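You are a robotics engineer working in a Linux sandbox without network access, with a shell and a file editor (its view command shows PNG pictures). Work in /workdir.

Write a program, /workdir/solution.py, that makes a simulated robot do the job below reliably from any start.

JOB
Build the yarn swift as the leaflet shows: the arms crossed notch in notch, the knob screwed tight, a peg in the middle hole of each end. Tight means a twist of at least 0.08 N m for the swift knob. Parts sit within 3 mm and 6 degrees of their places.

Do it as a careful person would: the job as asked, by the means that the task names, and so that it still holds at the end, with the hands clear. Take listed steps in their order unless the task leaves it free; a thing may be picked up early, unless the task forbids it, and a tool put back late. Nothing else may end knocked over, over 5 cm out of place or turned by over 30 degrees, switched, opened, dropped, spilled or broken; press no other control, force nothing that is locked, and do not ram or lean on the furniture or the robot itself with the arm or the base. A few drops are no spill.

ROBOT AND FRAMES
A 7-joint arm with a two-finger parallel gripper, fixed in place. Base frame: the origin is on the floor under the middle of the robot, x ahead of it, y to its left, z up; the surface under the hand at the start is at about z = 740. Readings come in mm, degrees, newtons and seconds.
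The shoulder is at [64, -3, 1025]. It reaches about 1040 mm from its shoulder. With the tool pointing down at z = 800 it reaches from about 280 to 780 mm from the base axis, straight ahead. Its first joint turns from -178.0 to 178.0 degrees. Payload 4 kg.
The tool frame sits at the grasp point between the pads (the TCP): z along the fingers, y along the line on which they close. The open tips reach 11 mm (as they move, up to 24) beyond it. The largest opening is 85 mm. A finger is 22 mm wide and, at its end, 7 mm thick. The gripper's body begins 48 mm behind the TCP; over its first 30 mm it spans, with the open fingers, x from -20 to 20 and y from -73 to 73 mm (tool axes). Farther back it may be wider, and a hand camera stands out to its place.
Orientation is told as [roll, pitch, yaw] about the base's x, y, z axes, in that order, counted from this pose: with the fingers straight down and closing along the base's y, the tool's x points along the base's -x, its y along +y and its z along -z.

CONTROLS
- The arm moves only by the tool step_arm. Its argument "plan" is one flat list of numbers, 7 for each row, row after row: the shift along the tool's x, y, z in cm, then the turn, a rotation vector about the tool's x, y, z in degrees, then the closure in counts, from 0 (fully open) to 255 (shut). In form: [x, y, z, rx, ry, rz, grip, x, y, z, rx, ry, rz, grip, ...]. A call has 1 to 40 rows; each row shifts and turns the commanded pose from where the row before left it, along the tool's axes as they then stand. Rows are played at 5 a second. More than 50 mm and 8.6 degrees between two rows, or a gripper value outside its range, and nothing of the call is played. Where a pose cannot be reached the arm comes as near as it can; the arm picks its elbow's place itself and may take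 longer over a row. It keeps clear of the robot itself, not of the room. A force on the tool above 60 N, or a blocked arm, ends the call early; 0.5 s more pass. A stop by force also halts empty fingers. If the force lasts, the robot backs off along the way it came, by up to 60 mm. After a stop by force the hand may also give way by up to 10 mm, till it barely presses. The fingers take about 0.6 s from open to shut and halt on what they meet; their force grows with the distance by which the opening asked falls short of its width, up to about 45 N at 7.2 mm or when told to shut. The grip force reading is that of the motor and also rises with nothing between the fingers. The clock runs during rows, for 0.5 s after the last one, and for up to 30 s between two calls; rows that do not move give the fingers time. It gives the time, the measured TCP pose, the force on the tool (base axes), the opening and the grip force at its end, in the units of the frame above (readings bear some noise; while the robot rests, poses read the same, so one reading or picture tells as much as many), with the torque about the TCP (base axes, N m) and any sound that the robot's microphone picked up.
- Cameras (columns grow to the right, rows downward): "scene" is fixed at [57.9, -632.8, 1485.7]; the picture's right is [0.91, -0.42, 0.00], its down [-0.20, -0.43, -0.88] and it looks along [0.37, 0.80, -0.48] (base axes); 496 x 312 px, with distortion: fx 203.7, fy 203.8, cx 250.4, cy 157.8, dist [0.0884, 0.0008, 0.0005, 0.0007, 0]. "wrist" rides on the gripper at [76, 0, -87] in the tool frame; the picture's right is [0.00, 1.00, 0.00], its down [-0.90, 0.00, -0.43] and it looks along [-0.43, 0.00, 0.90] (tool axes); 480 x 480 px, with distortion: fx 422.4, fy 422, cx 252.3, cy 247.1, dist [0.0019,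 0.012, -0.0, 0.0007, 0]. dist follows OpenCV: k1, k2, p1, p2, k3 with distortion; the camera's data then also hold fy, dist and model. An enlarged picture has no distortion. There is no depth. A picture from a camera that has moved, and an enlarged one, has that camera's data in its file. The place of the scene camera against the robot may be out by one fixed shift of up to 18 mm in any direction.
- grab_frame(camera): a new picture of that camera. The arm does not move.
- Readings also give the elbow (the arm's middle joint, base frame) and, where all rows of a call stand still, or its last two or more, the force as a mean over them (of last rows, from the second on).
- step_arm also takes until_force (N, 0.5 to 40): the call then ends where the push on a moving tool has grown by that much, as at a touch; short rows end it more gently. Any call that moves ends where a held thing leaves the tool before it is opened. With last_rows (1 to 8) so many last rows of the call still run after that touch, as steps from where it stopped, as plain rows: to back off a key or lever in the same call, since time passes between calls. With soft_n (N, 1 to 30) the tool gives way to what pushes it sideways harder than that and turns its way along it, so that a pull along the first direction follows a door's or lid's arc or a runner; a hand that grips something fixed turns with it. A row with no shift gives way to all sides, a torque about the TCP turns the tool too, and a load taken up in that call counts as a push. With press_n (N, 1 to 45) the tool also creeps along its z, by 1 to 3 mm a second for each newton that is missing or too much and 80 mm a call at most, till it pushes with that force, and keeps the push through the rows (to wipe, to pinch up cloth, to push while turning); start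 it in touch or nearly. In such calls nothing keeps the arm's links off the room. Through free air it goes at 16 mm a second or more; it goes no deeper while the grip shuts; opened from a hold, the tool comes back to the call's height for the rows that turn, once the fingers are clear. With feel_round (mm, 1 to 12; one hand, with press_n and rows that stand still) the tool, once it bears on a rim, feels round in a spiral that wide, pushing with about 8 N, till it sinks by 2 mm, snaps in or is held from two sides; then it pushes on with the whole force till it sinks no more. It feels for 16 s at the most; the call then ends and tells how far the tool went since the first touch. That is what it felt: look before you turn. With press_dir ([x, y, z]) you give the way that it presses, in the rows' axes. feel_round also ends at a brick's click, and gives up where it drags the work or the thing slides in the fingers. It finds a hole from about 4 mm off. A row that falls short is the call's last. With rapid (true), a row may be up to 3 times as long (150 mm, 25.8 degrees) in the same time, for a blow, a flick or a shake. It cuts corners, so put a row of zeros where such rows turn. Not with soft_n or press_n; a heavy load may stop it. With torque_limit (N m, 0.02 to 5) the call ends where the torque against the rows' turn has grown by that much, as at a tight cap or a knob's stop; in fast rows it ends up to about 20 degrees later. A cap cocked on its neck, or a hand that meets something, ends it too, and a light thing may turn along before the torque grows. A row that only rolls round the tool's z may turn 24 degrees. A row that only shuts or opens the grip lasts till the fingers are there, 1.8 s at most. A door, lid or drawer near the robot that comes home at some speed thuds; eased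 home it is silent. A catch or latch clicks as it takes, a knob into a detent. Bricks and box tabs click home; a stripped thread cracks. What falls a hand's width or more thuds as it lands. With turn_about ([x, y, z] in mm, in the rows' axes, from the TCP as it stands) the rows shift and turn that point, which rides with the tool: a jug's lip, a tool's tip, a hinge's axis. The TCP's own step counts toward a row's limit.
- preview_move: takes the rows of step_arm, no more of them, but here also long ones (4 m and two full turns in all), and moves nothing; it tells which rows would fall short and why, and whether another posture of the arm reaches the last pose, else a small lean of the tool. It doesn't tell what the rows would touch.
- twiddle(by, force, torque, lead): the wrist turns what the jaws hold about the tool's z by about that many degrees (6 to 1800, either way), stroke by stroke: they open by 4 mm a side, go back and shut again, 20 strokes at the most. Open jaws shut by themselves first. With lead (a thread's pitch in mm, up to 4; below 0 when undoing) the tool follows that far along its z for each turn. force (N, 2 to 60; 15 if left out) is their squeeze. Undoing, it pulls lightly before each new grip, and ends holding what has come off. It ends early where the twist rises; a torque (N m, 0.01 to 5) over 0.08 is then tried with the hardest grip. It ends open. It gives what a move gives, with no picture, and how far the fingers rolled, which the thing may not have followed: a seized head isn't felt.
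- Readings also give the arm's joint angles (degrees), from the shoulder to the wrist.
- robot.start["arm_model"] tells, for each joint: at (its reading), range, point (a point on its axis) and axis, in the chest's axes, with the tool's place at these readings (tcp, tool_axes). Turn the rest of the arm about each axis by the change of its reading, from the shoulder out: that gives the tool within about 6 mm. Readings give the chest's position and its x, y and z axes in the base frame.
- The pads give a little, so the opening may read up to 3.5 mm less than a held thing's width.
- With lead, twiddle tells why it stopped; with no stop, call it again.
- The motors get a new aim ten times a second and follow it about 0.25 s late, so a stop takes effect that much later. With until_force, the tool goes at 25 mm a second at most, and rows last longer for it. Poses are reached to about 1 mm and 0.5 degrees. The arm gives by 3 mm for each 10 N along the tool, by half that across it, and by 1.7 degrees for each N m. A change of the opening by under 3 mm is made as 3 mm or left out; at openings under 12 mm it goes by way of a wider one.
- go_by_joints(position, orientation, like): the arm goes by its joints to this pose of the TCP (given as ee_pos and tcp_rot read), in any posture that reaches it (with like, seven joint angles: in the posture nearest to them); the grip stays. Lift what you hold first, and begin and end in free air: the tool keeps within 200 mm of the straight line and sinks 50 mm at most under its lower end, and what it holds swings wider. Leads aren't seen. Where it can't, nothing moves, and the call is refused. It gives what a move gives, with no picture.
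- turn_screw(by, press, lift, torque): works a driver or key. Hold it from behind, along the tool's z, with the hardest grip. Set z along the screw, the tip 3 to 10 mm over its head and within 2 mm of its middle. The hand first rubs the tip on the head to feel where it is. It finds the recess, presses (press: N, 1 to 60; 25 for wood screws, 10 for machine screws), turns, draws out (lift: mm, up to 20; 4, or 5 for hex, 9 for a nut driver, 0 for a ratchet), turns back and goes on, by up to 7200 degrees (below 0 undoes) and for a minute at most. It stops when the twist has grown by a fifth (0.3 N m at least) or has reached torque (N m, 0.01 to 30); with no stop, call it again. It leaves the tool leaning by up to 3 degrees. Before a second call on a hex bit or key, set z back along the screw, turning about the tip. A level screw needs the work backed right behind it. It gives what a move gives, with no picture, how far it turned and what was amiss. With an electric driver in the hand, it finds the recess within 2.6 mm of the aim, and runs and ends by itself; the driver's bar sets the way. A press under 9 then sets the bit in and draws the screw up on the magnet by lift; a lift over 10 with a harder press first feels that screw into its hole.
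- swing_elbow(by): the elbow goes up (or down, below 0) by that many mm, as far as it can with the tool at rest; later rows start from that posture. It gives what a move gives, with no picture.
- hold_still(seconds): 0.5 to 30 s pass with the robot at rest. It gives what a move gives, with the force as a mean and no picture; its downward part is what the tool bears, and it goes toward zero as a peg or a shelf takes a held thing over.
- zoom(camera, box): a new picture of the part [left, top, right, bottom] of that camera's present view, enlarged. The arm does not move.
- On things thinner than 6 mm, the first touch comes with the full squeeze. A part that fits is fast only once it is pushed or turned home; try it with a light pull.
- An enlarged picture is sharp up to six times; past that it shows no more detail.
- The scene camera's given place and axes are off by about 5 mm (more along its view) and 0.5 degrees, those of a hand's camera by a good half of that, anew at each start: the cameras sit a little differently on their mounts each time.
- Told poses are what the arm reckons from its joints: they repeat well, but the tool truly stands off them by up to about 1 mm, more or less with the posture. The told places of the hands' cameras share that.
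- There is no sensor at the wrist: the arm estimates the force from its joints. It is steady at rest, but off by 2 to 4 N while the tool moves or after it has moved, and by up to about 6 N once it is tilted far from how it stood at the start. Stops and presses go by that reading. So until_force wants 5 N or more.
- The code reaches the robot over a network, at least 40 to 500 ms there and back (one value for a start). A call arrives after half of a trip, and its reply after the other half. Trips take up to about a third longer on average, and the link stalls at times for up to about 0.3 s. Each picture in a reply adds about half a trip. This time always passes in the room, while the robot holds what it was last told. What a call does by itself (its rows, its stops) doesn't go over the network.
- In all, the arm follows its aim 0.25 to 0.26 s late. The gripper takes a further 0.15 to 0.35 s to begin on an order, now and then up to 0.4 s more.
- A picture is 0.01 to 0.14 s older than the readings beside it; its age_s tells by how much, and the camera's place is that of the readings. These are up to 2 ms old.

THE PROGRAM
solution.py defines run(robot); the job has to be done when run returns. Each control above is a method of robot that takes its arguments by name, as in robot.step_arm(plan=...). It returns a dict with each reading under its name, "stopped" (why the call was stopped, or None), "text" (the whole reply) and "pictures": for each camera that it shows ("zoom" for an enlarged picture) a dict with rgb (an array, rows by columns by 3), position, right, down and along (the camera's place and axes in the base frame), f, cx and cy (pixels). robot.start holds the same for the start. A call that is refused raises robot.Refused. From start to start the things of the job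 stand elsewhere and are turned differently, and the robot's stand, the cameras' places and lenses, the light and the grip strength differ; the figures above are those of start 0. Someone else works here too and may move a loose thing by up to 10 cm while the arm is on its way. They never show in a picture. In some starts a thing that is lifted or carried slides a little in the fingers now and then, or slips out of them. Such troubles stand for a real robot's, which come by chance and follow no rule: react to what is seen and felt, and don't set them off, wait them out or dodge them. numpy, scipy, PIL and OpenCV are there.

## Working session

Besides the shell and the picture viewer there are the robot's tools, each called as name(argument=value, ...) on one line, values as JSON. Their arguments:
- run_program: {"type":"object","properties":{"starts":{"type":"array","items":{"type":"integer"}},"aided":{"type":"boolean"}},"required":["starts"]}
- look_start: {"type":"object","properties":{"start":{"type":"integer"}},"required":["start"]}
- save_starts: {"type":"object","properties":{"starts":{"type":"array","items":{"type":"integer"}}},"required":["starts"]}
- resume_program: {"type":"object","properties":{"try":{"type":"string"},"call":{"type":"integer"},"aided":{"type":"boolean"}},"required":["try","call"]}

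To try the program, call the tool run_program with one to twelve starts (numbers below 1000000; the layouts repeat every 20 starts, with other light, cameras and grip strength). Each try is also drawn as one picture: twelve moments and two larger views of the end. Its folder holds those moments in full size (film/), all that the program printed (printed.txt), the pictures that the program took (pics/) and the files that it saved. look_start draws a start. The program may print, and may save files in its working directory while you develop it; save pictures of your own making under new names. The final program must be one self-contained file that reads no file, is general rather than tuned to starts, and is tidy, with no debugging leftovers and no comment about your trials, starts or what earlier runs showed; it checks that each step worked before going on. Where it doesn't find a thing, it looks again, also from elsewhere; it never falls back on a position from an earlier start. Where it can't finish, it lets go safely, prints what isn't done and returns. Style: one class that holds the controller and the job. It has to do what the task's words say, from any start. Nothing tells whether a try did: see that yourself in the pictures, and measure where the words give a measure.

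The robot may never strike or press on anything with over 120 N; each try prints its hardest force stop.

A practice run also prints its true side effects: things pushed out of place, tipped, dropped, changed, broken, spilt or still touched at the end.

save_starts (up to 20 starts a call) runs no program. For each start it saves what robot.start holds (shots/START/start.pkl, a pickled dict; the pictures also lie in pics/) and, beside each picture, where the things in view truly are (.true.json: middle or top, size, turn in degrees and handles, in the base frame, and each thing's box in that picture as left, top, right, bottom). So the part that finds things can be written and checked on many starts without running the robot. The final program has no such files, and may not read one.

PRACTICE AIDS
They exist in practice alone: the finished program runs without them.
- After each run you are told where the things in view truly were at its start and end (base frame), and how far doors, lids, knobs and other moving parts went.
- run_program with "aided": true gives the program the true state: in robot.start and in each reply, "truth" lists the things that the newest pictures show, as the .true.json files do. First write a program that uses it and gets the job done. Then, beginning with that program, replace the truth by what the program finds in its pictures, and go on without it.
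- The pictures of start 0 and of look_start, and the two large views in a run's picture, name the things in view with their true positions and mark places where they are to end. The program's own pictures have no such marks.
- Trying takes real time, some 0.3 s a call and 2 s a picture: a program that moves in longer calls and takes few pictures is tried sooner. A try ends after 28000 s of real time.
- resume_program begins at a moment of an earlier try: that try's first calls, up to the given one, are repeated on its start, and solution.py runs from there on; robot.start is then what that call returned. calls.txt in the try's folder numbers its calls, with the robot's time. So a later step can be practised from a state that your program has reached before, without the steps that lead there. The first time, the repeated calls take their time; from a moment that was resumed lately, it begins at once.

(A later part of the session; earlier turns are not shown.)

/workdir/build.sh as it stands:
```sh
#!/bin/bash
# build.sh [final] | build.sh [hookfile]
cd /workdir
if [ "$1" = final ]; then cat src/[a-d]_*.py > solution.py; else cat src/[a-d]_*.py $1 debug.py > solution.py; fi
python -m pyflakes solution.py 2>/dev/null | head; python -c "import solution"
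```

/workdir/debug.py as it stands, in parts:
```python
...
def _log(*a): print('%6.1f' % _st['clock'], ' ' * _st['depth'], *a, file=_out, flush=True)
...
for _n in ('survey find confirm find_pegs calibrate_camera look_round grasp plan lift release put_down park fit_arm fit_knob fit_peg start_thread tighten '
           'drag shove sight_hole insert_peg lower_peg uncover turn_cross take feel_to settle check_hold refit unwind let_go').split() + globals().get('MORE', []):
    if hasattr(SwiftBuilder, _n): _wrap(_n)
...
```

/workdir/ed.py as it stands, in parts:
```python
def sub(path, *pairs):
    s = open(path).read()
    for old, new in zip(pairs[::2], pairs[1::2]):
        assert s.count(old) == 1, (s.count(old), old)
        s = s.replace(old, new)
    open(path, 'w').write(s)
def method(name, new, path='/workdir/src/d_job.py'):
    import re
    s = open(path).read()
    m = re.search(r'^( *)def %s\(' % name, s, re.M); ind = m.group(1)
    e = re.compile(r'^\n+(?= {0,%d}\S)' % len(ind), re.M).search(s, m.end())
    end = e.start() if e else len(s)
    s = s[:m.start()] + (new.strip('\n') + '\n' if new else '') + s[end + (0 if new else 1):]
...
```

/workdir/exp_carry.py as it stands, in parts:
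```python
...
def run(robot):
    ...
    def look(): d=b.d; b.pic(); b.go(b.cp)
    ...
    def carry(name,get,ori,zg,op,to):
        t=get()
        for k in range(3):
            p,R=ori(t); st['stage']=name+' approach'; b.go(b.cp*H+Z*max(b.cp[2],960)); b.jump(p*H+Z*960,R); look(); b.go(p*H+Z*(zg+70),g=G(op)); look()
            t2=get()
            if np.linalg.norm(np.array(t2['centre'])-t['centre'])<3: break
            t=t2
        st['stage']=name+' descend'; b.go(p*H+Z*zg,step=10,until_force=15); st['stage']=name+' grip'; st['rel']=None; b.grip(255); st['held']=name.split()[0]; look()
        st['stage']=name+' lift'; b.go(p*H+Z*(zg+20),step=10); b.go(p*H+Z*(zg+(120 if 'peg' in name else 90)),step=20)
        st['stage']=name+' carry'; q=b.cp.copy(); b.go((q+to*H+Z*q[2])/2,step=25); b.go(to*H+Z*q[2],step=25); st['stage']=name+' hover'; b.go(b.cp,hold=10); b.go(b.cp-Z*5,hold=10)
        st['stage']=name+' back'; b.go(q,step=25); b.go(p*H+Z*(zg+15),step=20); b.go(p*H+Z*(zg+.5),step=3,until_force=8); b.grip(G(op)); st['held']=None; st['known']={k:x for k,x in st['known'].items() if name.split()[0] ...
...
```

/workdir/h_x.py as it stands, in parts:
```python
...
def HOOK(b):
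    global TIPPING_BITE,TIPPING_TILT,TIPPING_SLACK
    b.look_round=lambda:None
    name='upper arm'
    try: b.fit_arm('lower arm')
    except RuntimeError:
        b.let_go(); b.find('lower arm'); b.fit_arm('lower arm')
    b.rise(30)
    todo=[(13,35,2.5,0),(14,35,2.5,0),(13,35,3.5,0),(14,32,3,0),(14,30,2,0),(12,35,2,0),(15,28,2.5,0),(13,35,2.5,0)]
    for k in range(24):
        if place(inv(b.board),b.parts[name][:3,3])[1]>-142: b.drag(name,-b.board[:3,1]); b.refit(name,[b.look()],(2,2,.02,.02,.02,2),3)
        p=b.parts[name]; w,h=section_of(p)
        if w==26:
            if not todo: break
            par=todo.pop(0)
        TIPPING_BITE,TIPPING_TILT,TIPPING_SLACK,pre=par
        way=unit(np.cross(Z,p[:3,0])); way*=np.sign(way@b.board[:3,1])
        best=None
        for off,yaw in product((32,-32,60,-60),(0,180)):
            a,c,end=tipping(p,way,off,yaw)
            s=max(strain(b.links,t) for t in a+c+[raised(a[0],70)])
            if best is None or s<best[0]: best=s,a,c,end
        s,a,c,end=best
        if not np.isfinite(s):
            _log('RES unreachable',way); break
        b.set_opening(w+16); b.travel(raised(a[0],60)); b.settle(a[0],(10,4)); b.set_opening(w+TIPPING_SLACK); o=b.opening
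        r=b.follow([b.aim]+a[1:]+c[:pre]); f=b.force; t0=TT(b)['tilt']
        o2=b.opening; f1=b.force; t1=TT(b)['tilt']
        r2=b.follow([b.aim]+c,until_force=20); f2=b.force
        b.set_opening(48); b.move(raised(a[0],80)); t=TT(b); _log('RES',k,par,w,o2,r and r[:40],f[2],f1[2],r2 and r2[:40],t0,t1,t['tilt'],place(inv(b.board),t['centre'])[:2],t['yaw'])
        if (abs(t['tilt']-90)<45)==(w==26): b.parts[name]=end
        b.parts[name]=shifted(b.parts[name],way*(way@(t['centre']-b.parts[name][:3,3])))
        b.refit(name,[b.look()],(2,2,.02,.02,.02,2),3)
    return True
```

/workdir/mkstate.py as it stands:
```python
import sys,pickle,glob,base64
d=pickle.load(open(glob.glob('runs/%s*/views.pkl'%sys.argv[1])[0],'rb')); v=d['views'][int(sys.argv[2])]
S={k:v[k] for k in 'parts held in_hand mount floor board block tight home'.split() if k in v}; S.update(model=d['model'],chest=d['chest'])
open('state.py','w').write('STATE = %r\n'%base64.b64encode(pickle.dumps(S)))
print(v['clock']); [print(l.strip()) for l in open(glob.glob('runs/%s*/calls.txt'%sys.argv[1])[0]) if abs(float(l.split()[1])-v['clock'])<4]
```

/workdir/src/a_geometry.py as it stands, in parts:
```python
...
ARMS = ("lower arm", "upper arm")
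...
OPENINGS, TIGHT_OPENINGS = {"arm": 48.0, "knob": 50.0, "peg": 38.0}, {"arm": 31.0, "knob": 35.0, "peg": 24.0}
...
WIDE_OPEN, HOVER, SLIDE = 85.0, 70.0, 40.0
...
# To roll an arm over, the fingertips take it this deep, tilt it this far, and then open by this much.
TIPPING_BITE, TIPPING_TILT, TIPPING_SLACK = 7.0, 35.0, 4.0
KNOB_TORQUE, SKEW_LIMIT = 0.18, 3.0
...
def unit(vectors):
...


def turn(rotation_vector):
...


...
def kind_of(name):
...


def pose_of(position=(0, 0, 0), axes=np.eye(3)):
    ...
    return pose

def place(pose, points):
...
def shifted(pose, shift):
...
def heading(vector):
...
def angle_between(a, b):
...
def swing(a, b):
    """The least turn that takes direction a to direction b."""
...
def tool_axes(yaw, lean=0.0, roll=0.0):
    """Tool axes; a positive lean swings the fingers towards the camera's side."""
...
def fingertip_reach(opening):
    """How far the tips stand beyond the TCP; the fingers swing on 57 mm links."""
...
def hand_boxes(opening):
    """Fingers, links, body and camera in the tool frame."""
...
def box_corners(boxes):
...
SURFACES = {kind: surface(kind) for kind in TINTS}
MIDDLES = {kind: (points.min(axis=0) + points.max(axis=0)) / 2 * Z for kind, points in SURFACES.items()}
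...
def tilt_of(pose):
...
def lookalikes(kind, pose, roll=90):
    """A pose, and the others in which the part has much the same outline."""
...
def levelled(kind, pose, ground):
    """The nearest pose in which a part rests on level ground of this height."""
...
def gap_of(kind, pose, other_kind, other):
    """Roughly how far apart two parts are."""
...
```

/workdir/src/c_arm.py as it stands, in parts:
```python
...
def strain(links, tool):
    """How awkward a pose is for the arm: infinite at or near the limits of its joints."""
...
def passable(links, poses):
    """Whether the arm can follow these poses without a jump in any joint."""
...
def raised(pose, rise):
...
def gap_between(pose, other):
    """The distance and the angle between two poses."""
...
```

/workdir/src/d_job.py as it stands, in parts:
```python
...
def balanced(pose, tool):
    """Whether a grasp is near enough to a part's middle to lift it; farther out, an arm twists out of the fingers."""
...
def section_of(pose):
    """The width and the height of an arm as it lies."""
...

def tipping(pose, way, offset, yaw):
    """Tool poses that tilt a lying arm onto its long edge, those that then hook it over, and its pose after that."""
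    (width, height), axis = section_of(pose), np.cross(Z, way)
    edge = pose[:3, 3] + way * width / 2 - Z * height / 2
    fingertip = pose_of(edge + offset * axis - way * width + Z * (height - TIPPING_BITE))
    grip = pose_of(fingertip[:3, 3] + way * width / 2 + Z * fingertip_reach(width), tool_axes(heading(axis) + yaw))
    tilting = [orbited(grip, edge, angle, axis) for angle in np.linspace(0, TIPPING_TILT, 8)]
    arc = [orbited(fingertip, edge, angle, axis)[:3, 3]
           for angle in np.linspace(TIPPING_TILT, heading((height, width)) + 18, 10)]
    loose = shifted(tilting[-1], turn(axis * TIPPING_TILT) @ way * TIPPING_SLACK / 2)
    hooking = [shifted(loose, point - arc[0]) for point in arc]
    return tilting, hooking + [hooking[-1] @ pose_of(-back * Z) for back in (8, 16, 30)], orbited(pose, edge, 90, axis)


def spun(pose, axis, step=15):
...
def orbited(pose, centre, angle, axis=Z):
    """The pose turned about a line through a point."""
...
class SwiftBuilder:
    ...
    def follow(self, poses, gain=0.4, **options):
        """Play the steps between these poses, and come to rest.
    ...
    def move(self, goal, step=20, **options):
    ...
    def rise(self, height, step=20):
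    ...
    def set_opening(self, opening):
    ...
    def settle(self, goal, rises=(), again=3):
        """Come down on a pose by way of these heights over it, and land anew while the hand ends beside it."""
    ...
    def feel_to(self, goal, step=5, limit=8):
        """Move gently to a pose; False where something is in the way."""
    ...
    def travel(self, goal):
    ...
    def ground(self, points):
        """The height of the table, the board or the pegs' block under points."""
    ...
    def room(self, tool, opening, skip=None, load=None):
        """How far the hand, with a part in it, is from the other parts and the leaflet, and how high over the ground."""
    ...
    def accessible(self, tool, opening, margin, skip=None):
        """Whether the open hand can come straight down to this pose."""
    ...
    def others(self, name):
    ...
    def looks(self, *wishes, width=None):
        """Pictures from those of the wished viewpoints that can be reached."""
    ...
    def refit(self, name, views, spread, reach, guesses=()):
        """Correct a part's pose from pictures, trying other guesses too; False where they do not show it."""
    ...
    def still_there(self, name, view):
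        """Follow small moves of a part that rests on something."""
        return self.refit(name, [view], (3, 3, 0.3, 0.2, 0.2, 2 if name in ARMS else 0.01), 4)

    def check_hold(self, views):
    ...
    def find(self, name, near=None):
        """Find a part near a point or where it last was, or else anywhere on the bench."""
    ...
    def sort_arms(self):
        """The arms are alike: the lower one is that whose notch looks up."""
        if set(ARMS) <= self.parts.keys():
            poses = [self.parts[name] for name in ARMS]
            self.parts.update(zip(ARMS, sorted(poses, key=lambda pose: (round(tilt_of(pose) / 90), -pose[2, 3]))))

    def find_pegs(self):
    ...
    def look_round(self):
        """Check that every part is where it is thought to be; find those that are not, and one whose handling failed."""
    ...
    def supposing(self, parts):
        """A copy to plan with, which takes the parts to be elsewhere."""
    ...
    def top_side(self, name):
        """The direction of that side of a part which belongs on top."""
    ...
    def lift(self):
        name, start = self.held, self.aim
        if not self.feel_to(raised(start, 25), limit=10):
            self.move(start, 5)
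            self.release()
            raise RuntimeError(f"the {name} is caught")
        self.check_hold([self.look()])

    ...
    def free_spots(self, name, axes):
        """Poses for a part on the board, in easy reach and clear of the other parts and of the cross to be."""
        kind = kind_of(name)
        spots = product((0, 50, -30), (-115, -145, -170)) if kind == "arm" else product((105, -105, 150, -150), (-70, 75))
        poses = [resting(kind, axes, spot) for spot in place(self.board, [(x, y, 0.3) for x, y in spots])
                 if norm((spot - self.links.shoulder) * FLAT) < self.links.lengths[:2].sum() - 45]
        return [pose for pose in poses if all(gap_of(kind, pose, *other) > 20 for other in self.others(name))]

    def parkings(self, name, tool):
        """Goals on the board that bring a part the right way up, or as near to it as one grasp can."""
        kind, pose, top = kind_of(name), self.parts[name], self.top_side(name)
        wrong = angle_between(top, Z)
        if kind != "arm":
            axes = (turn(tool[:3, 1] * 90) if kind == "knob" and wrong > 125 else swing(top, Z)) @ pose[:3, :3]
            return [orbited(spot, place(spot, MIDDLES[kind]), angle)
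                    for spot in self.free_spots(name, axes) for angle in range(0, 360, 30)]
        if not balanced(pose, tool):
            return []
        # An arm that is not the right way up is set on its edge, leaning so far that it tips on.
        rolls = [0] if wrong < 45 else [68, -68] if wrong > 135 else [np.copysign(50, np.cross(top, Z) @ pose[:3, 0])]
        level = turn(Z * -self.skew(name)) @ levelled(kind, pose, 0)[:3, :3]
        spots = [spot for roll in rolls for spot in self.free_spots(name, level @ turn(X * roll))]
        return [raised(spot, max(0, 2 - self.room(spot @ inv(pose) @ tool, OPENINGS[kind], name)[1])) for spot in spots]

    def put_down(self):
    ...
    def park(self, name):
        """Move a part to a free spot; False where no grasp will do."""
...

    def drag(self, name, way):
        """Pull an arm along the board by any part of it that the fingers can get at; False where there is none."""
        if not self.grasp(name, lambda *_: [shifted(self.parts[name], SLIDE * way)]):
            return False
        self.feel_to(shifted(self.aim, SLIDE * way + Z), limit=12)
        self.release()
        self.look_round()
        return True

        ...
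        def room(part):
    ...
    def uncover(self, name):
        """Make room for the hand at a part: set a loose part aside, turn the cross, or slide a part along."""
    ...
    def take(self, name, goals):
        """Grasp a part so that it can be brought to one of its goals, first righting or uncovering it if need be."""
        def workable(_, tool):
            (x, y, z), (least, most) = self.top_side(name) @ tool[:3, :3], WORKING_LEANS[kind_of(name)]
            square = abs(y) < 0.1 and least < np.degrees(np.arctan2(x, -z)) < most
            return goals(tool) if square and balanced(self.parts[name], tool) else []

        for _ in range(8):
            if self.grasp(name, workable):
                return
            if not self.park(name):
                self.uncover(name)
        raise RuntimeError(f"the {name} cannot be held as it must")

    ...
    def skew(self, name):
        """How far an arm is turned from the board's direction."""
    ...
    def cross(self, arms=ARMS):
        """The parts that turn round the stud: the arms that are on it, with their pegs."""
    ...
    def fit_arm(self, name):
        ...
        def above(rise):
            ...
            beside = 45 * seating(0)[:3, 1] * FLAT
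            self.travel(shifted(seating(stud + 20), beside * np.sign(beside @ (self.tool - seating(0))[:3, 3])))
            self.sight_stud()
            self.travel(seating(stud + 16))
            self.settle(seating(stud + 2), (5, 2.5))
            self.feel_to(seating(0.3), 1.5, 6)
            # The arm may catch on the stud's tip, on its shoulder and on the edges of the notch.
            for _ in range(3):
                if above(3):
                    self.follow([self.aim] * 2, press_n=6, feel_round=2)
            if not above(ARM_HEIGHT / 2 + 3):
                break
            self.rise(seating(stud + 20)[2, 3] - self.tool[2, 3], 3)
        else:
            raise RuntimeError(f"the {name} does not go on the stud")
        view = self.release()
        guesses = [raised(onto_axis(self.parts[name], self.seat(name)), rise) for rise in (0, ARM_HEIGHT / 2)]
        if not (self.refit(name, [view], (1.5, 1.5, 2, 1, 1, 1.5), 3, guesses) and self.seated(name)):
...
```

```bash
cd /workdir && cp h_x.py h_tip.py && python - <<'E'
s=open('h_x.py').read()
s=s.replace("    todo=[","""    for o,roll in ((28,0),(28,35),(28,20),(0,0),(48,0)):
        b.set_opening(o); c=place(b.board,(0,-178,0)); ax=b.board[:3,0]
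        T=min((pose_of(c+Z*50,turn(-ax*roll)@tool_axes(heading(ax)+y)) for y in (0,180)),key=lambda T:strain(b.links,T))
        b.travel(raised(T,60)); low=lambda T:place(T,box_corners(hand_boxes(b.opening)))[:,2].min()-b.floor
        b.settle(raised(T,3-low(T)),(5,),0); out=[]
        for i in range(12):
            b.move(raised(b.aim,-1),gain=0); out.append((round(low(b.tool),1),b.force[2]))
            if b.force[2]>9: break
        _log('RES ground',o,roll,' '.join('%.1f:%.0f'%x for x in out)); b.rise(80)
    todo=[""",1)
s=s.replace("todo=[(13,35,2.5,0),(14,35,2.5,0),(13,35,3.5,0),(14,32,3,0),(14,30,2,0),(12,35,2,0),(15,28,2.5,0),(13,35,2.5,0)]","todo=[(16,35,3,1),(16,35,3,1),(16,38,2,1),(16,35,2,0),(16,35,3,0),(16,32,3,1)]")
s=s.replace("b.set_opening(w+TIPPING_SLACK); o=b.opening","b.set_opening(0 if pre else w+TIPPING_SLACK); o=b.opening").replace("+c[:pre])",",until_force=15)").replace("        o2=b.opening","        b.set_opening(w+TIPPING_SLACK); o2=b.opening")
open('h_x.py','w').write(s)
E
./build.sh "state.py h_x.py"
```

```text
(no output)
```

resume_program(try="051_start15", call=37, aided=true)

```text
start 15: the program ran to its end; ended at 466 s after 261 calls; force stops 0; side effects: none; picture: runs/065_start15/film.png
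truly, at the start (base frame, mm): swift arm middle [360.0, 162.0, 758.0], turned -45.0 degrees; swift arm middle [400.0, 202.0, 758.0], turned -45.0 degrees; swift peg middle [261.0, 410.0, 802.0], turned -45.0 degrees; swift peg middle [218.0, 452.0, 802.0], turned -45.0 degrees; swift peg middle [310.0, 459.0, 802.0], turned -45.0 degrees; swift peg middle [268.0, 501.0, 802.0], turned -45.0 degrees; swift knob middle [684.0, 52.0, 762.0], turned 111.0 degrees; swift foot middle [480.0, 282.0, 785.0], turned -45.0 degrees; yarn swift project board middle [455.0, 258.0, 752.0], turned -45.0 degrees; yarn swift leaflet middle [690.0, 530.0, 873.0], turned -42.0 degrees
truly, at the end (base frame, mm): swift arm middle [480.0, 282.0, 798.0], turned -47.0 degrees; swift arm middle [373.0, 175.0, 758.0], turned -45.0 degrees; swift peg middle [261.0, 409.0, 802.0], turned -45.0 degrees; swift peg middle [218.0, 452.0, 802.0], turned -45.0 degrees; swift peg middle [310.0, 459.0, 802.0], turned -45.0 degrees; swift peg middle [268.0, 501.0, 802.0], turned -45.0 degrees; swift knob middle [684.0, 52.0, 762.0], turned 111.0 degrees; yarn swift project board middle [455.0, 257.0, 752.0], turned -45.0 degrees; swift foot middle [480.0, 282.0, 785.0], turned -45.0 degrees
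```

```bash
cd /workdir && grep "RES\|!!" runs/065*/log.txt | cut -c1-170 | head -44
```

```text
 163.5  RES ground 28 0 2.0:-1 0.9:-0 0.4:1 0.4:3 0.4:5 0.4:8 0.4:10
 183.6  RES ground 28 35 2.3:-1 0.7:-1 -0.1:-0 -1.1:0 -1.3:2 -2.2:3 -2.6:4 -2.9:4 -3.7:5 -4.5:5 -4.5:7 -4.5:9
 202.4  RES ground 28 20 2.1:1 1.1:1 0.1:1 -0.7:1 -0.8:3 -1.0:5 -1.3:6 -1.6:6 -2.3:7 -2.8:8 -3.1:9
 218.5  RES ground 0 0 1.7:-1 0.8:-1 0.0:-0 0.0:2 0.0:5 0.0:7 0.0:10
 233.4  RES ground 48 0 1.5:1 0.8:1 0.6:3 0.5:7 0.5:7 0.6:10
 276.6  RES 0 (16, 35, 3, 1) 26.0 29.3 None 0.1 2.4 None 145 155 90 [   0.77 -131.57] -45.0
 315.2  RES 1 (16, 35, 3, 1) 18.0 21.2 None 1.6 1.3 None 55 51 0 [   0.1  -152.08] -45.0
 340.7  RES 2 (16, 35, 3, 1) 26.0 29.3 None -2.0 -0.3 None 35 0 0 [  -0.6  -152.79] -45.0
 361.7  RES 3 (16, 38, 2, 1) 26.0 28.4 None -0.4 2.1 None 38 30 90 [   0.07 -133.7 ] -45.0
 401.8  RES 4 (16, 38, 2, 1) 18.0 20.0 None -0.7 0.2 None 128 130 180 [   0.11 -154.91] -46.0
 421.4  RES 5 (16, 35, 2, 0) 26.0 28.1 None 0.6 0.6 None 180 180 180 [   0.11 -153.5 ] -45.0
 442.0  RES 6 (16, 35, 3, 0) 26.0 29.3 None -0.4 -0.4 None 180 180 180 [  -0.61 -151.38] -45.0
 465.3  RES 7 (16, 32, 3, 1) 26.0 29.3 None 0.0 1.3 None 148 180 180 [   0.81 -151.37] -45.0
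```

```bash
cd /workdir && cat > e1.py <<'E'
from ed import *
sub('/workdir/src/a_geometry.py','7.0, 35.0, 4.0','13.0, 36.0, 3.0')
method('tipping','''
def tipping(pose, way, offset, yaw):
    """Tool poses that tilt a lying arm onto its long edge, those that then hook it over, and its pose after that."""
    (width, height), axis = section_of(pose), np.cross(Z, way)
    edge = pose[:3, 3] + way * width / 2 - Z * height / 2
    fingertip = pose_of(edge + offset * axis - way * width + Z * (height - TIPPING_BITE))
    grip = pose_of(fingertip[:3, 3] + way * width / 2 + Z * fingertip_reach(width), tool_axes(heading(axis) + yaw))
    tilting = [orbited(grip, edge, angle, axis) for angle in np.linspace(0, TIPPING_TILT, 8)]
    arc = [orbited(fingertip, edge, angle, axis)[:3, 3]
           for angle in np.linspace(TIPPING_TILT, heading((height, width)) + 15, 8)]
    hooking = [shifted(tilting[-1], point - arc[0] + way * TIPPING_SLACK / 2) for point in arc]
    hooking += [hooking[-1] @ pose_of(-back * Z) for back in (10, 20, 30)]
    return tilting, hooking, orbited(pose, edge, 90, axis)
''')
sub(J,'''        return self.refit(name, [view], (3, 3, 0.3, 0.2, 0.2, 2 if name in ARMS else 0.01), 4)
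''','''        flipped = lookalikes("arm", self.parts[name], 180)[1:] if name in ARMS else ()
        return self.refit(name, [view], (3, 3, 0.3, 0.2, 0.2, 2 if name in ARMS else 0.01), 4, flipped)
''','''"""Follow small moves of a part that rests on something."""''','''"""Follow small moves of a part that rests on something, and make sure which way an arm's notch looks."""''',
'''        """The arms are alike: the lower one is that whose notch looks up."""
        if set(ARMS) <= self.parts.keys():
            poses = [self.parts[name] for name in ARMS]
            self.parts.update(zip(ARMS, sorted(poses, key=lambda pose: (round(tilt_of(pose) / 90), -pose[2, 3]))))
''','''        """The arms are alike: the lower one is that whose notch looks up, else the topmost, else the foremost."""
        def rank(pose):
            _, behind, height = place(inv(self.board), pose[:3, 3])
            return round(tilt_of(pose) / 90), behind - 30 * height

        if set(ARMS) <= self.parts.keys():
            self.parts.update(zip(ARMS, sorted((self.parts[name] for name in ARMS), key=rank)))
''',
'''(0, 50, -30), (-115, -145, -170))''','''(0, 50, -30), (-115, -145, -170, -183))''',
'''            if not self.park(name):
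                self.uncover(name)
''','''            if not (self.tip(name) or self.park(name)):
                self.uncover(name)
''','''        for _ in range(8):
            if self.grasp(name, workable):''','''        for _ in range(16):
            if self.grasp(name, workable):''')
method('grasp','''
    def approach(self, name, tool, opening):
        """Come down round a part, following small moves of it; False where it is not as it was thought to be."""
        def goal():
            return self.parts[name] @ inv(in_hand)

        def seen():
            return self.still_there(name, self.look()) and gap_between(goal(), tool)[1] < 20

        in_hand, self.handled = inv(tool) @ self.parts[name], name
        self.set_opening(opening)
        self.travel(raised(tool, HOVER))
        if seen():
            if opening < OPENINGS[kind_of(name)]:
                self.settle(raised(goal(), 32))
            if self.feel_to(raised(goal(), 6)) and seen():
                self.settle(goal(), (3,))
                return True
        return False

    def back_off(self, name, tool):
        """Rise from a grasp that came to nothing, and find the part again unless it shows from there."""
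        self.rise(max(0, tool[2, 3] + HOVER - self.tool[2, 3]))
        self.set_opening(WIDE_OPEN)
        if not (name in ARMS and self.parts[name][2, 2] * self.was[2, 2] < -0.5):
            self.find(name)

    def grasp(self, name, goals):
        """Shut the fingers on a part, following it if it is moved meanwhile; False where no grasp will do."""
        for _ in range(5):
            plan, before = self.plan(name, goals), self.parts[name]
            if plan is None:
                return False
            tool, opening = plan
            if self.approach(name, tool, opening):
                self.set_opening(0)
                if self.opening > 12:
                    self.held, self.in_hand = name, inv(self.tool) @ self.parts[name]
                    return True
                self.set_opening(opening)
            self.rise(tool[2, 3] + HOVER - self.tool[2, 3])
            if gap_between(self.parts[name], before)[1] < 90:
                self.set_opening(WIDE_OPEN)
                self.find(name)
        raise RuntimeError(f"the {name} could not be gripped")
''')
method('back_off','')
method('parkings','''
    def parkings(self, name, tool):
        """Goals on the board that bring a part the right way up, or from which it can be brought so."""
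        kind, pose, top = kind_of(name), self.parts[name], self.top_side(name)
        wrong = angle_between(top, Z)
        if kind != "arm":
            axes = (turn(tool[:3, 1] * 90) if kind == "knob" and wrong > 125 else swing(top, Z)) @ pose[:3, :3]
            return [orbited(spot, place(spot, MIDDLES[kind]), angle)
                    for spot in self.free_spots(name, axes) for angle in range(0, 360, 30)]
        if not balanced(pose, tool):
            return []
        level = turn(Z * -self.skew(name)) @ levelled(kind, pose, 0)[:3, :3]
        spots = [spot for spot in self.free_spots(name, level) + self.free_spots(name, turn(Z * 180) @ level)
                 if self.held or (gap_between(spot, pose) > (10, 5)).any()]
        return [spot for spot in spots if wrong < 45 or self.supposing({**self.parts, name: spot}).way_to_tip(name)]
''')
sub(J,'''    def drag(self, name, way):''','''    def way_to_tip(self, name):
        """How an arm that lies level but wrong side up can be rolled a quarter turn; None where it cannot."""
        pose, top = self.parts[name], self.top_side(name)
        if name not in ARMS or top[2] > 0.7 or (gap_between(pose, levelled("arm", pose, self.floor)) > 2).any():
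            return None
        across, width = unit(np.cross(Z, pose[:3, 0])), section_of(pose)[0]
        for way, offset, yaw in product((across, -across), (32, -32, 60, -60), (0, 180)):
            tilting, hooking, end = tipping(pose, way, offset, yaw)
            path = tilting + hooking
            if (top @ way < 0.5 and np.isfinite([strain(self.links, tool) for tool in path]).all()
                    and passable(self.links, path) and self.accessible(path[0], width + 14, 3)
                    and min(self.room(tool, width + TIPPING_SLACK, name)[0] for tool in path) > 2
                    and all(gap_of("arm", end, *other) > 5 for other in self.others(name))
                    and (self.ground(place(end, SURFACES["arm"])) == self.floor).all()):
                return way, offset, yaw
        return None

    def tip(self, name):
        """Try to roll an arm a quarter turn towards the right way up; False where there is no way to."""
        choice = self.way_to_tip(name)
        if choice is None:
            return False
        grip, width = tipping(self.parts[name], *choice)[0][0], section_of(self.parts[name])[0]
        guesses = []
        if self.approach(name, grip, width + 14):
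            across = unit(np.cross(Z, self.parts[name][:3, 0]))
            tilting, hooking, end = tipping(self.parts[name], across * np.sign(across @ choice[0]), *choice[1:])
            self.set_opening(0)
            stopped = self.follow([self.aim] + tilting, until_force=15)
            self.set_opening(width + TIPPING_SLACK)
            if not stopped:
                self.follow([self.aim] + hooking, until_force=15)
            guesses = [end]
        self.move(raised(grip, HOVER))
        self.set_opening(OPENINGS["arm"])
        if not self.refit(name, [self.look()], (3, 3, 0.05, 0.05, 0.05, 2), 5, guesses):
            self.find(name)
        return True

    def drag(self, name, way):''')
E
PYTHONPATH=. python e1.py && sed -i "s/'drag shove /'tip drag shove /" debug.py && python mkstate.py 051_start17 41 && cat > h_x.py <<'E'
LIMIT=1700
def HOOK(b):
    b.handled='lower arm'; b.look_round()
    def stop(): raise SystemError('stop')
    b.fit_knob=stop
E
sed -n 68,100p debug.py; ./build.sh "state.py h_x.py"
```

```text
310.5
160 306.6 s step_arm
161 306.7 s grab_frame
162 310.5 s step_arm
163 310.6 s grab_frame
164 314.1 s step_arm
165 314.2 s grab_frame
SwiftBuilder.look = _look
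def run(robot):
    try:
        if 'STATE' in globals():
            import base64
            S = _pk.loads(base64.b64decode(STATE)); st = robot.start
            st['arm_model'] = S.pop('model'); st['chest position'] = S.pop('chest')
            st["pictures"] = {**robot.grab_frame(camera="wrist")["pictures"], **robot.grab_frame(camera="scene")["pictures"]}
            b = SwiftBuilder(robot); b.__dict__.update(S); b.surveyed = b.calibrated = True
            b.asked = 0 if b.held else b.opening; b.note(st)
        else: b = SwiftBuilder(robot)
        if 'HOOK' in globals() and HOOK(b): return
        b.run()
    except Exception: _log(_tb.format_exc()); print('CRASH')
    finally:
        _pk.dump(dict(views=_views, model=robot.start['arm_model'], chest=robot.start['chest position']), open('views.pkl', 'wb')); _log('cpu', _tm.process_time())
```

resume_program(try="051_start17", call=163, aided=true)

```text
start 17: the program ran to its end; ended at 886 s after 254 calls; force stops 0; side effects: none; picture: runs/066_start17/film.png
truly, at the start (base frame, mm): swift arm middle [431.0, 162.0, 758.0], turned -45.0 degrees; swift arm middle [471.0, 202.0, 758.0], turned -45.0 degrees; swift peg middle [331.0, 410.0, 802.0], turned -45.0 degrees; swift peg middle [289.0, 452.0, 802.0], turned -45.0 degrees; swift peg middle [381.0, 459.0, 802.0], turned -45.0 degrees; swift peg middle [339.0, 501.0, 802.0], turned -45.0 degrees; swift knob middle [793.0, 45.0, 762.0], turned -39.0 degrees
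truly, at the end (base frame, mm): swift arm middle [551.0, 283.0, 798.0], turned 45.0 degrees; swift arm middle [551.0, 283.0, 798.0], turned -45.0 degrees; swift peg middle [332.0, 410.0, 802.0], turned -45.0 degrees; swift peg middle [289.0, 452.0, 802.0], turned -45.0 degrees; swift peg middle [381.0, 459.0, 802.0], turned -45.0 degrees; swift peg middle [339.0, 502.0, 802.0], turned -45.0 degrees; swift knob middle [793.0, 45.0, 762.0], turned -39.0 degrees; swift foot middle [551.0, 283.0, 785.0], turned -45.0 degrees; yarn swift project board middle [526.0, 258.0, 752.0], turned -45.0 degrees; yarn swift leaflet middle [798.0, 437.0, 873.0], turned -52.0 degrees
Trying again, as the lower arm is caught.
CRASH
```

```bash
cd /workdir && cat lg.sh; grep -E "^ *[0-9.]+ +(!!|STOP|tip|park|drag|shove|uncover|find|fit_|look_round|cpu|let_go|put_down)" runs/066*/log.txt | cut -c1-130 | head -70
```

```text
#!/bin/bash
# compact log: lg.sh RUN [from] [to]
f=$(ls -d runs/$1*/log.txt | head -1)
awk -v a=${2:-0} -v b=${3:-9999} '$1+0>=a && $1+0<=b || $1 !~ /^[0-9.]+$/' $f | grep -v "rough\|LOOK\|refit \|check_hold\|feel_to\|settle\|= None\|plan \|sight_hole\|PEG rel\|= \.$\|= True$\|= False$\|= True \[\|  grasp \|unwind\|confirm \|take \|changed by as much\|^ *[0-9.]* *lift" | grep -v "^  *File\|^  *try: r\|~^^\|^  *raise\|^LookupError\|^$" | sed 's/  */ /g; s/ ax / /; s/ h / h/' | cut -c1-${4:-140}
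 310.6  look_round
 321.7   find lower arm
 355.3  fit_arm lower arm
 355.3    tip lower arm
 355.3    park lower arm
 355.3    uncover lower arm
 355.3     park upper arm
 355.3     drag upper arm .
 395.5      look_round
 408.2       find upper arm
 472.3   !! lift RuntimeError('the lower arm is caught') 
 472.3  let_go
 486.9  look_round
 496.1   find lower arm
 519.7  fit_arm lower arm
 519.7    tip lower arm
 519.7    park lower arm
 559.4     put_down
 594.8      find lower arm
 623.7    tip lower arm
 660.0    tip lower arm
 685.5    tip lower arm
 715.0    tip lower arm
 748.3    tip lower arm
 810.8    STOP stopped in row 13: the force on the tool changed by as much as was asked None [528.8, 305.0, 833.8] [0.8, -0.9, 3.8
 812.5    STOP stopped in row 5: the force on the tool changed by as much as was asked None [528.7, 305.0, 832.6] [0.0, -0.2, 1.1]
 815.5    STOP stopped in row 12: the force on the tool changed by as much as was asked None [529.4, 304.4, 818.4] [0.5, -1.1, 2.2
 840.3   STOP stopped in row 2: it sank and bears again, or is held from two sides None [528.8, 305.5, 816.2] [0.1, 0.0, 1.3] 
 844.1  fit_arm upper arm
 873.2    STOP stopped in row 11: the force on the tool changed by as much as was asked None [501.4, 233.9, 837.2] [1.6, 0.2, -0.1
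 876.4    STOP stopped in row 13: the force on the tool changed by as much as was asked None [501.5, 233.8, 823.7] [-0.6, -0.4, -0
 877.7    STOP stopped in row 4: the force on the tool changed by as much as was asked None [501.6, 233.9, 823.5] [0.0, 0.7, 0.0] 
 881.7   STOP stopped in row 2: it sank and bears again, or is held from two sides None [502.0, 232.9, 817.1] [0.5, 0.1, 3.0] 
 885.9  cpu 153.224076862
```

```bash
cd /workdir && awk '($1>=445&&$1<=473)||($1>=800&&$1<=886)' runs/066*/log.txt | grep -v "rough\|check_hold\|refit\|plan " | sed 's/  */ /g; s/the force on the tool changed by as much as was asked/UF/' | cut -c1-150 | head -70
```

```text
 453.6 LOOK 15 <508.3 198.1 854.7|-46.5 0.0 32.9> 
 453.6 = True sc 0.58 n 43 [496.13 229.79 763.85] ax [-22.68 -21.28 48.13] h 133.3 err [ 0.1 -1.2 -0.1] tilt 35 yaw -47.0
 453.6 settle <508.2 197.2 816.9|-46.6 -0.1 32.9>
 457.1 = None [ 0.01 -0.32 0.2 0.08 0.04 0.18] F [0.7, 1.9, 0.4]
 457.1 feel_to <508.2 197.2 790.9|-46.6 -0.1 32.9>
 459.1 = True [-0.29 -0.82 1. 0.01 0.11 0.08] F [-1.9, 0.0, 4.7]
 459.1 LOOK 16 <507.9 196.4 791.9|-46.6 -0.0 32.8> 
 459.1 = True sc 0.50 n 47 [495.58 229.18 763.84] ax [-22.97 -20.97 48.12] h 132.5 err [ 0.6 -0.8 -0.2] tilt 40 yaw -47.0
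 459.1 settle <507.2 196.4 784.9|-47.4 -0.1 32.9> .
 462.8 = None [ 0.01 0.15 -0.48 -0.05 0.19 -0.03] F [-0.9, -1.2, 0.8]
 464.2 = True
 464.2 lift
 464.2 feel_to <506.2 195.0 813.3|-47.3 -0.1 32.7>
 466.2 = False [ 0.7 1.9 -3.6 0. 0. -0.1] F [0.4, 0.5, -0.8]
 468.1 release
 472.3 LOOK 17 <506.6 194.7 858.8|-47.3 -0.2 33.1> 
 472.3 = .
 472.3 !! lift RuntimeError('the lower arm is caught') 
 472.3 let_go
 800.1 settle <528.8 304.8 847.3|135.0 -0.1 -0.1> .
 807.5 = None [ 0.33 0. 0.15 0.15 -0.35 0.3 ] F [0.2, -0.5, 1.3]
 807.5 feel_to <528.8 304.8 813.6|135.0 -0.1 -0.1> 1.5 6
 810.8 STOP stopped in row 13: UF None [528.8, 305.0, 833.8] [0.8, -0.9, 3.8] 
 812.5 STOP stopped in row 5: UF None [528.7, 305.0, 832.6] [0.0, -0.2, 1.1] 
 815.5 STOP stopped in row 12: UF None [529.4, 304.4, 818.4] [0.5, -1.1, 2.2] 
 817.1 = True [-0.37 0. 3.35 -0.42 -0.35 -0.2 ] F [0.4, -1.6, 5.8]
 840.3 STOP stopped in row 2: it sank and bears again, or is held from two sides None [528.8, 305.5, 816.2] [0.1, 0.0, 1.3] 
 840.3 release
 844.1 LOOK 51 <528.8 305.4 886.8|134.6 0.3 -0.5> 
 844.1 = .
 844.1 = True sc 0.56 n 86 [552.22 282.25 799.88] ax [-0.53 -0.01 57.3 ] h 134.7 err [ 1.2 -0.7 1.9] tilt 0 yaw -45.0
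 844.1 = True sc 0.81 n 86 [551.41 282.82 797.99] ax [ 0. -0. 57.3] h 134.6 err [ 0.4 -0.2 -0. ] tilt 0 yaw -45.0
 844.1 fit_arm upper arm
 844.1 take upper arm .
 844.1 grasp upper arm .
 844.1 = .
 847.0 LOOK 52 <437.0 268.9 845.9|135.6 0.1 -3.7> 
 847.0 = True sc 0.87 n 109 [487.88 220.77 758.2 ] ax [ 2.51 2.46 -57.19] h 135.8 err [ 0.9 -0.2 0.2] tilt 180 yaw -44.0
 847.0 feel_to <437.0 268.9 782.3|135.8 0.1 -3.5>
 850.8 = True [ 0.31 0.33 -0.07 0.05 -0.07 -0.16] F [-1.1, 0.4, 0.6]
 850.8 LOOK 53 <437.3 269.2 782.2|135.6 0.1 -3.6> 
 850.8 = True sc 0.82 n 72 [487.91 220.85 758.25] ax [ 2.47 2.48 -57.19] h 135.8 err [ 0.9 -0.1 0.3] tilt 180 yaw -44.0
 850.8 settle <437.0 268.9 776.4|135.8 0.0 -3.5> .
 853.1 = None [-0.06 0.21 -0.46 0.03 -0.1 0.26] F [1.3, -0.1, 1.0]
 854.8 = True
 854.8 lift
 854.8 feel_to <436.9 269.0 801.2|135.9 0.1 -3.5>
 856.8 = True [-0.15 0.33 -0.06 0.16 -0.06 0.16] F [-0.6, 0.5, -1.2]
 856.8 LOOK 54 <436.8 269.3 801.1|136.1 0.0 -3.7> 
 856.8 in hand [70.35 -0.11 17.06] [ 0.3 0.02 57.3 ] sc 0.93 w 26.0 err [ 0.3 -0.6 1.1] tilt 177 yaw -44.0
 864.4 LOOK 55 <470.2 265.2 867.3|-135.4 -0.5 0.0> 
 864.4 in hand [70.42 0.21 16.73] [ 0.39 0.08 57.3 ] sc 0.81 w 26.0 err [ 0.4 -0.6 1. ] tilt 179 yaw 45.0
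 864.4 = True sc 0.89 n 63 [551.47 282.47 748.99] ax [-0. -0. 57.3] h 0.0 err [ 0.5 -0.5 -0. ] tilt 0 yaw -45.0
 864.4 = True sc 0.39 n 54 [551.29 283.22 797.98] ax [ 0. -0. 57.3] h 134.7 err [ 0.3 0.2 -0. ] tilt 0 yaw -45.0
 867.1 settle <501.3 233.8 849.2|-135.1 -0.4 -0.1> .
 870.4 = None [0.06 0.35 0.3 0.01 0.17 0.13] F [0.6, -0.6, -0.3]
 870.4 feel_to <501.3 233.8 815.5|-135.1 -0.4 -0.1> 1.5 6
 873.2 STOP stopped in row 11: UF None [501.4, 233.9, 837.2] [1.6, 0.2, -0.1] 
 876.4 STOP stopped in row 13: UF None [501.5, 233.8, 823.7] [-0.6, -0.4, -0.1] 
 877.7 STOP stopped in row 4: UF None [501.6, 233.9, 823.5] [0.0, 0.7, 0.0] 
 877.7 = False [ 0.26 0.15 8. 0.08 -0.19 -0.27] F [0.0, 0.7, 0.0]
 881.7 STOP stopped in row 2: it sank and bears again, or is held from two sides None [502.0, 232.9, 817.1] [0.5, 0.1, 3.0] 
 881.7 release
 885.9 LOOK 56 <501.8 232.6 886.8|-134.5 2.8 0.1> 
 885.9 = .
 885.9 = True sc 0.35 n 99 [551.76 282.96 799.72] ax [ 0.2 0.19 -57.3 ] h -135.2 err [ 0.8 -0. 1.7] tilt 180 yaw 45.0
 885.9 = True sc 0.81 n 95 [550.95 282.52 797.99] ax [ -0. -0. -57.3] h -135.1 err [-0.1 -0.5 -0. ] tilt 180 yaw 45.0
 885.9 Traceback (most recent call last):
 885.9 cpu 153.224076862
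```

```bash
cd /workdir && cat > e1.py <<'E'
from ed import *
sub(J,'''        if not self.feel_to(raised(start, 25), limit=10):
''','''        self.feel_to(raised(start, 25), limit=10)
        if self.tool[2, 3] < start[2, 3] + 16:
''','''                if above(3):
''','''                if above(5):
''')
E
PYTHONPATH=. python e1.py && cat h_none.py && ./build.sh h_none.py
```

```text
LIMIT = 1600
```

run_program(starts=[14,19,11,13,37,22], aided=true)

```text
start 14: the program ran to its end; ended at 1601 s after 718 calls; force stops 0; side effects: swift peg is still touched; picture: runs/067_start14/film.png
truly, at the start (base frame, mm): swift arm middle [474.0, 170.0, 758.0], turned -39.0 degrees; swift arm middle [506.0, 238.0, 758.0], turned -45.0 degrees; swift peg middle [367.0, 445.0, 802.0], turned -45.0 degrees; swift peg middle [324.0, 487.0, 802.0], turned -45.0 degrees; swift peg middle [416.0, 494.0, 802.0], turned -45.0 degrees; swift peg middle [374.0, 537.0, 802.0], turned -45.0 degrees; swift knob middle [831.0, 154.0, 762.0], turned 16.0 degrees; yarn swift project board middle [561.0, 293.0, 752.0], turned -45.0 degrees; swift foot middle [586.0, 318.0, 785.0], turned -45.0 degrees
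truly, at the end (base frame, mm): swift arm middle [587.0, 318.0, 798.0], turned -67.0 degrees; swift arm middle [587.0, 318.0, 798.0], turned 23.0 degrees; swift peg middle [904.0, -174.0, 748.0], turned -159.0 degrees; swift peg middle [108.0, 120.0, 748.0], turned -61.0 degrees; swift peg middle [647.0, 430.0, 757.0], turned -125.0 degrees; swift peg middle [480.0, 583.0, 757.0], turned -103.0 degrees; swift knob middle [587.0, 318.0, 822.0], turned 72.0 degrees; yellow rainbow t-shirt middle [1056.0, 67.0, 773.0], its own corners (two of the hem, then the upper outer ends) [[1011.0, 19.0, 741.0], [1053.0, 57.0, 741.0], [1145.0, 18.0, 741.0], [960.0, 82.0, 746.0]], the middle of its top edge [1118.0, 122.0, 742.0], 20% lying open
Trying again, as the fourth peg does not stand in its hole.
Going on, though the fourth peg is nowhere to be seen.
CRASH

start 19: the program ran to its end; ended at 662 s after 347 calls; force stops 0; side effects: none; picture: runs/067_start19/film.png
truly, at the start (base frame, mm): swift arm middle [431.0, 233.0, 758.0], turned -45.0 degrees; swift arm middle [471.0, 273.0, 758.0], turned -45.0 degrees; swift peg middle [331.0, 480.0, 802.0], turned -45.0 degrees; swift peg middle [289.0, 523.0, 802.0], turned -45.0 degrees; swift peg middle [381.0, 530.0, 802.0], turned -45.0 degrees; swift peg middle [338.0, 572.0, 802.0], turned -45.0 degrees; swift knob middle [629.0, 91.0, 762.0], turned -65.0 degrees
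truly, at the end (base frame, mm): swift arm middle [550.0, 353.0, 798.0], turned -45.0 degrees; swift arm middle [551.0, 353.0, 798.0], turned 46.0 degrees; swift peg middle [657.0, 247.0, 845.0], turned -77.0 degrees; swift peg middle [445.0, 246.0, 845.0], turned -148.0 degrees; swift peg middle [656.0, 461.0, 845.0], turned -77.0 degrees; swift peg middle [444.0, 459.0, 845.0], turned -58.0 degrees; swift knob middle [551.0, 353.0, 822.0], turned -13.0 degrees; swift foot middle [551.0, 353.0, 785.0], turned -45.0 degrees; yarn swift project board middle [526.0, 328.0, 752.0], turned -45.0 degrees
The swift is built.

start 11: the program ran to its end; ended at 745 s after 387 calls; force stops 0; side effects: none; picture: runs/067_start11/film.png
truly, at the start (base frame, mm): swift arm middle [466.0, 197.0, 758.0], turned -45.0 degrees; swift arm middle [506.0, 238.0, 758.0], turned -45.0 degrees; swift peg middle [367.0, 445.0, 802.0], turned -45.0 degrees; swift peg middle [324.0, 487.0, 802.0], turned -45.0 degrees; swift peg middle [416.0, 494.0, 802.0], turned -45.0 degrees; swift peg middle [374.0, 537.0, 802.0], turned -45.0 degrees; swift knob middle [726.0, 93.0, 762.0], turned 144.0 degrees; yarn swift project board middle [561.0, 293.0, 752.0], turned -45.0 degrees; swift foot middle [586.0, 318.0, 785.0], turned -45.0 degrees
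truly, at the end (base frame, mm): swift arm middle [586.0, 318.0, 798.0], turned -45.0 degrees; swift arm middle [586.0, 318.0, 798.0], turned 45.0 degrees; swift peg middle [693.0, 212.0, 845.0], turned -77.0 degrees; swift peg middle [481.0, 211.0, 845.0], turned -148.0 degrees; swift peg middle [692.0, 424.0, 845.0], turned -78.0 degrees; swift peg middle [480.0, 424.0, 845.0], turned -58.0 degrees; swift knob middle [586.0, 318.0, 822.0], turned -170.0 degrees; yarn swift project board middle [561.0, 293.0, 752.0], turned -45.0 degrees; swift foot middle [586.0, 318.0, 785.0], turned -45.0 degrees
Trying again, as too little was seen to calibrate the camera.
The swift is built.

start 13: the program ran to its end; ended at 740 s after 376 calls; force stops 0; side effects: none; picture: runs/067_start13/film.png
truly, at the start (base frame, mm): swift arm middle [395.0, 197.0, 758.0], turned -45.0 degrees; swift arm middle [435.0, 238.0, 758.0], turned -45.0 degrees; swift peg middle [296.0, 445.0, 802.0], turned -45.0 degrees; swift peg middle [254.0, 487.0, 802.0], turned -45.0 degrees; swift peg middle [346.0, 494.0, 802.0], turned -45.0 degrees; swift peg middle [303.0, 537.0, 802.0], turned -45.0 degrees; swift knob middle [737.0, 160.0, 762.0], turned -155.0 degrees; swift foot middle [515.0, 318.0, 785.0], turned -45.0 degrees; yarn swift project board middle [491.0, 293.0, 752.0], turned -45.0 degrees
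truly, at the end (base frame, mm): swift arm middle [515.0, 318.0, 798.0], turned -45.0 degrees; swift arm middle [515.0, 318.0, 798.0], turned 45.0 degrees; swift peg middle [621.0, 212.0, 845.0], turned -151.0 degrees; swift peg middle [410.0, 211.0, 845.0], turned -167.0 degrees; swift peg middle [620.0, 425.0, 845.0], turned -76.0 degrees; swift peg middle [409.0, 424.0, 845.0], turned -59.0 degrees; swift knob middle [515.0, 318.0, 822.0], turned -88.0 degrees; swift foot middle [515.0, 318.0, 785.0], turned -45.0 degrees; yarn swift project board middle [491.0, 293.0, 752.0], turned -45.0 degrees
The swift is built.

start 37: the program ran to its end; ended at 744 s after 370 calls; force stops 0; side effects: none; picture: runs/067_start37/film.png
truly, at the start (base frame, mm): swift arm middle [431.0, 162.0, 758.0], turned -45.0 degrees; swift arm middle [471.0, 202.0, 758.0], turned -45.0 degrees; swift peg middle [332.0, 409.0, 802.0], turned -45.0 degrees; swift peg middle [289.0, 452.0, 802.0], turned -45.0 degrees; swift peg middle [381.0, 459.0, 802.0], turned -45.0 degrees; swift peg middle [339.0, 501.0, 802.0], turned -45.0 degrees; swift knob middle [793.0, 45.0, 762.0], turned -39.0 degrees; yarn swift project board middle [526.0, 257.0, 752.0], turned -45.0 degrees; swift foot middle [551.0, 282.0, 785.0], turned -45.0 degrees
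truly, at the end (base frame, mm): swift arm middle [551.0, 282.0, 798.0], turned -45.0 degrees; swift arm middle [552.0, 282.0, 798.0], turned 45.0 degrees; swift peg middle [658.0, 176.0, 845.0], turned -160.0 degrees; swift peg middle [446.0, 175.0, 845.0], turned -149.0 degrees; swift peg middle [657.0, 389.0, 845.0], turned -78.0 degrees; swift peg middle [445.0, 388.0, 845.0], turned -58.0 degrees; swift knob middle [551.0, 282.0, 822.0], turned 26.0 degrees; swift foot middle [551.0, 282.0, 785.0], turned -45.0 degrees; yarn swift project board middle [526.0, 257.0, 752.0], turned -45.0 degrees
The swift is built.

start 22: the program ran to its end; ended at 747 s after 348 calls; force stops 0; side effects: none; picture: runs/067_start22/film.png
truly, at the start (base frame, mm): swift arm middle [395.0, 268.0, 758.0], turned -45.0 degrees; swift arm middle [435.0, 308.0, 758.0], turned -45.0 degrees; swift peg middle [296.0, 516.0, 802.0], turned -45.0 degrees; swift peg middle [254.0, 558.0, 802.0], turned -45.0 degrees; swift peg middle [346.0, 565.0, 802.0], turned -45.0 degrees; swift peg middle [303.0, 608.0, 802.0], turned -45.0 degrees; swift knob middle [693.0, 290.0, 762.0], turned 170.0 degrees; swift foot middle [515.0, 388.0, 785.0], turned -45.0 degrees; yarn swift project board middle [491.0, 364.0, 752.0], turned -45.0 degrees
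truly, at the end (base frame, mm): swift arm middle [515.0, 388.0, 798.0], turned -45.0 degrees; swift arm middle [516.0, 388.0, 798.0], turned 45.0 degrees; swift peg middle [622.0, 283.0, 845.0], turned -78.0 degrees; swift peg middle [409.0, 283.0, 845.0], turned -169.0 degrees; swift peg middle [506.0, 557.0, 757.0], turned -40.0 degrees; swift peg middle [409.0, 494.0, 845.0], turned -78.0 degrees; swift knob middle [516.0, 389.0, 822.0], turned -147.0 degrees; swift foot middle [516.0, 389.0, 785.0], turned -45.0 degrees; yarn swift project board middle [491.0, 364.0, 752.0], turned -45.0 degrees
Giving up, as the first peg is out of the hand's reach.
Not done: no peg stands in 1 of the middle holes.
```

```bash
cd /workdir; for r in 067_start14 067_start22; do echo == $r; grep -E "^ *[0-9.]+ +(!!|STOP.*(thud|left)|tip|park|drag|shove|uncover|find |fit_|look_round|cpu|let_go|put_down|turn_cross)" runs/$r/log.txt | sed 's/  */ /g' | cut -c1-120 | head -42; done
```

```text
== 067_start14
 9.0 find foot
 15.1 find lower arm .
 34.1 find upper arm .
 92.9 find knob .
 107.2 fit_arm lower arm
 123.0 find lower arm
 193.9 fit_arm upper arm
 242.8 fit_knob
 242.8 tip knob
 242.8 park knob
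 260.2 put_down
 513.8 fit_peg upper arm -1
 569.7 fit_peg lower arm -1
 631.0 fit_peg lower arm 1
 691.1 fit_peg upper arm 1
 746.1 STOP thud, thud [483.1, 210.5, 869.5] [-0.4, 0.4, 0.4] 
 747.4 STOP thud [483.1, 210.4, 869.5] [-0.4, 0.3, 0.5] 
 749.1 !! fit_peg RuntimeError('the fourth peg does not stand in its hole') 
 749.1 let_go
 758.2 look_round
 768.2 find first peg
 790.9 find second peg
 971.3 find third peg
 990.9 find fourth peg
1597.9 !! find LookupError('the fourth peg is nowhere to be seen') Traceback (most recent call last):
1597.9 turn_cross 21.828560260499984
1600.9 !! turn_cross SystemError('too long') Traceback (most recent call last):
1600.9 cpu 272.495695906
== 067_start22
 9.1 find foot
 15.6 find lower arm .
 33.2 find upper arm .
 95.2 find knob .
 110.5 fit_arm lower arm
 161.6 fit_arm upper arm
 207.9 fit_knob
 435.6 fit_peg upper arm -1
 499.6 fit_peg lower arm -1
 570.6 fit_peg lower arm 1
 633.2 fit_peg upper arm 1
 698.8 look_round
 713.9 find first peg
 733.2 fit_peg upper arm -1
 733.2 tip first peg
 733.2 park first peg
 733.2 uncover first peg
 733.2 shove first peg .
 733.2 !! uncover LookupError("the first peg is out of the hand's reach") Traceback (most recent call last):
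 733.2 let_go
 746.5 cpu 91.406500679
```

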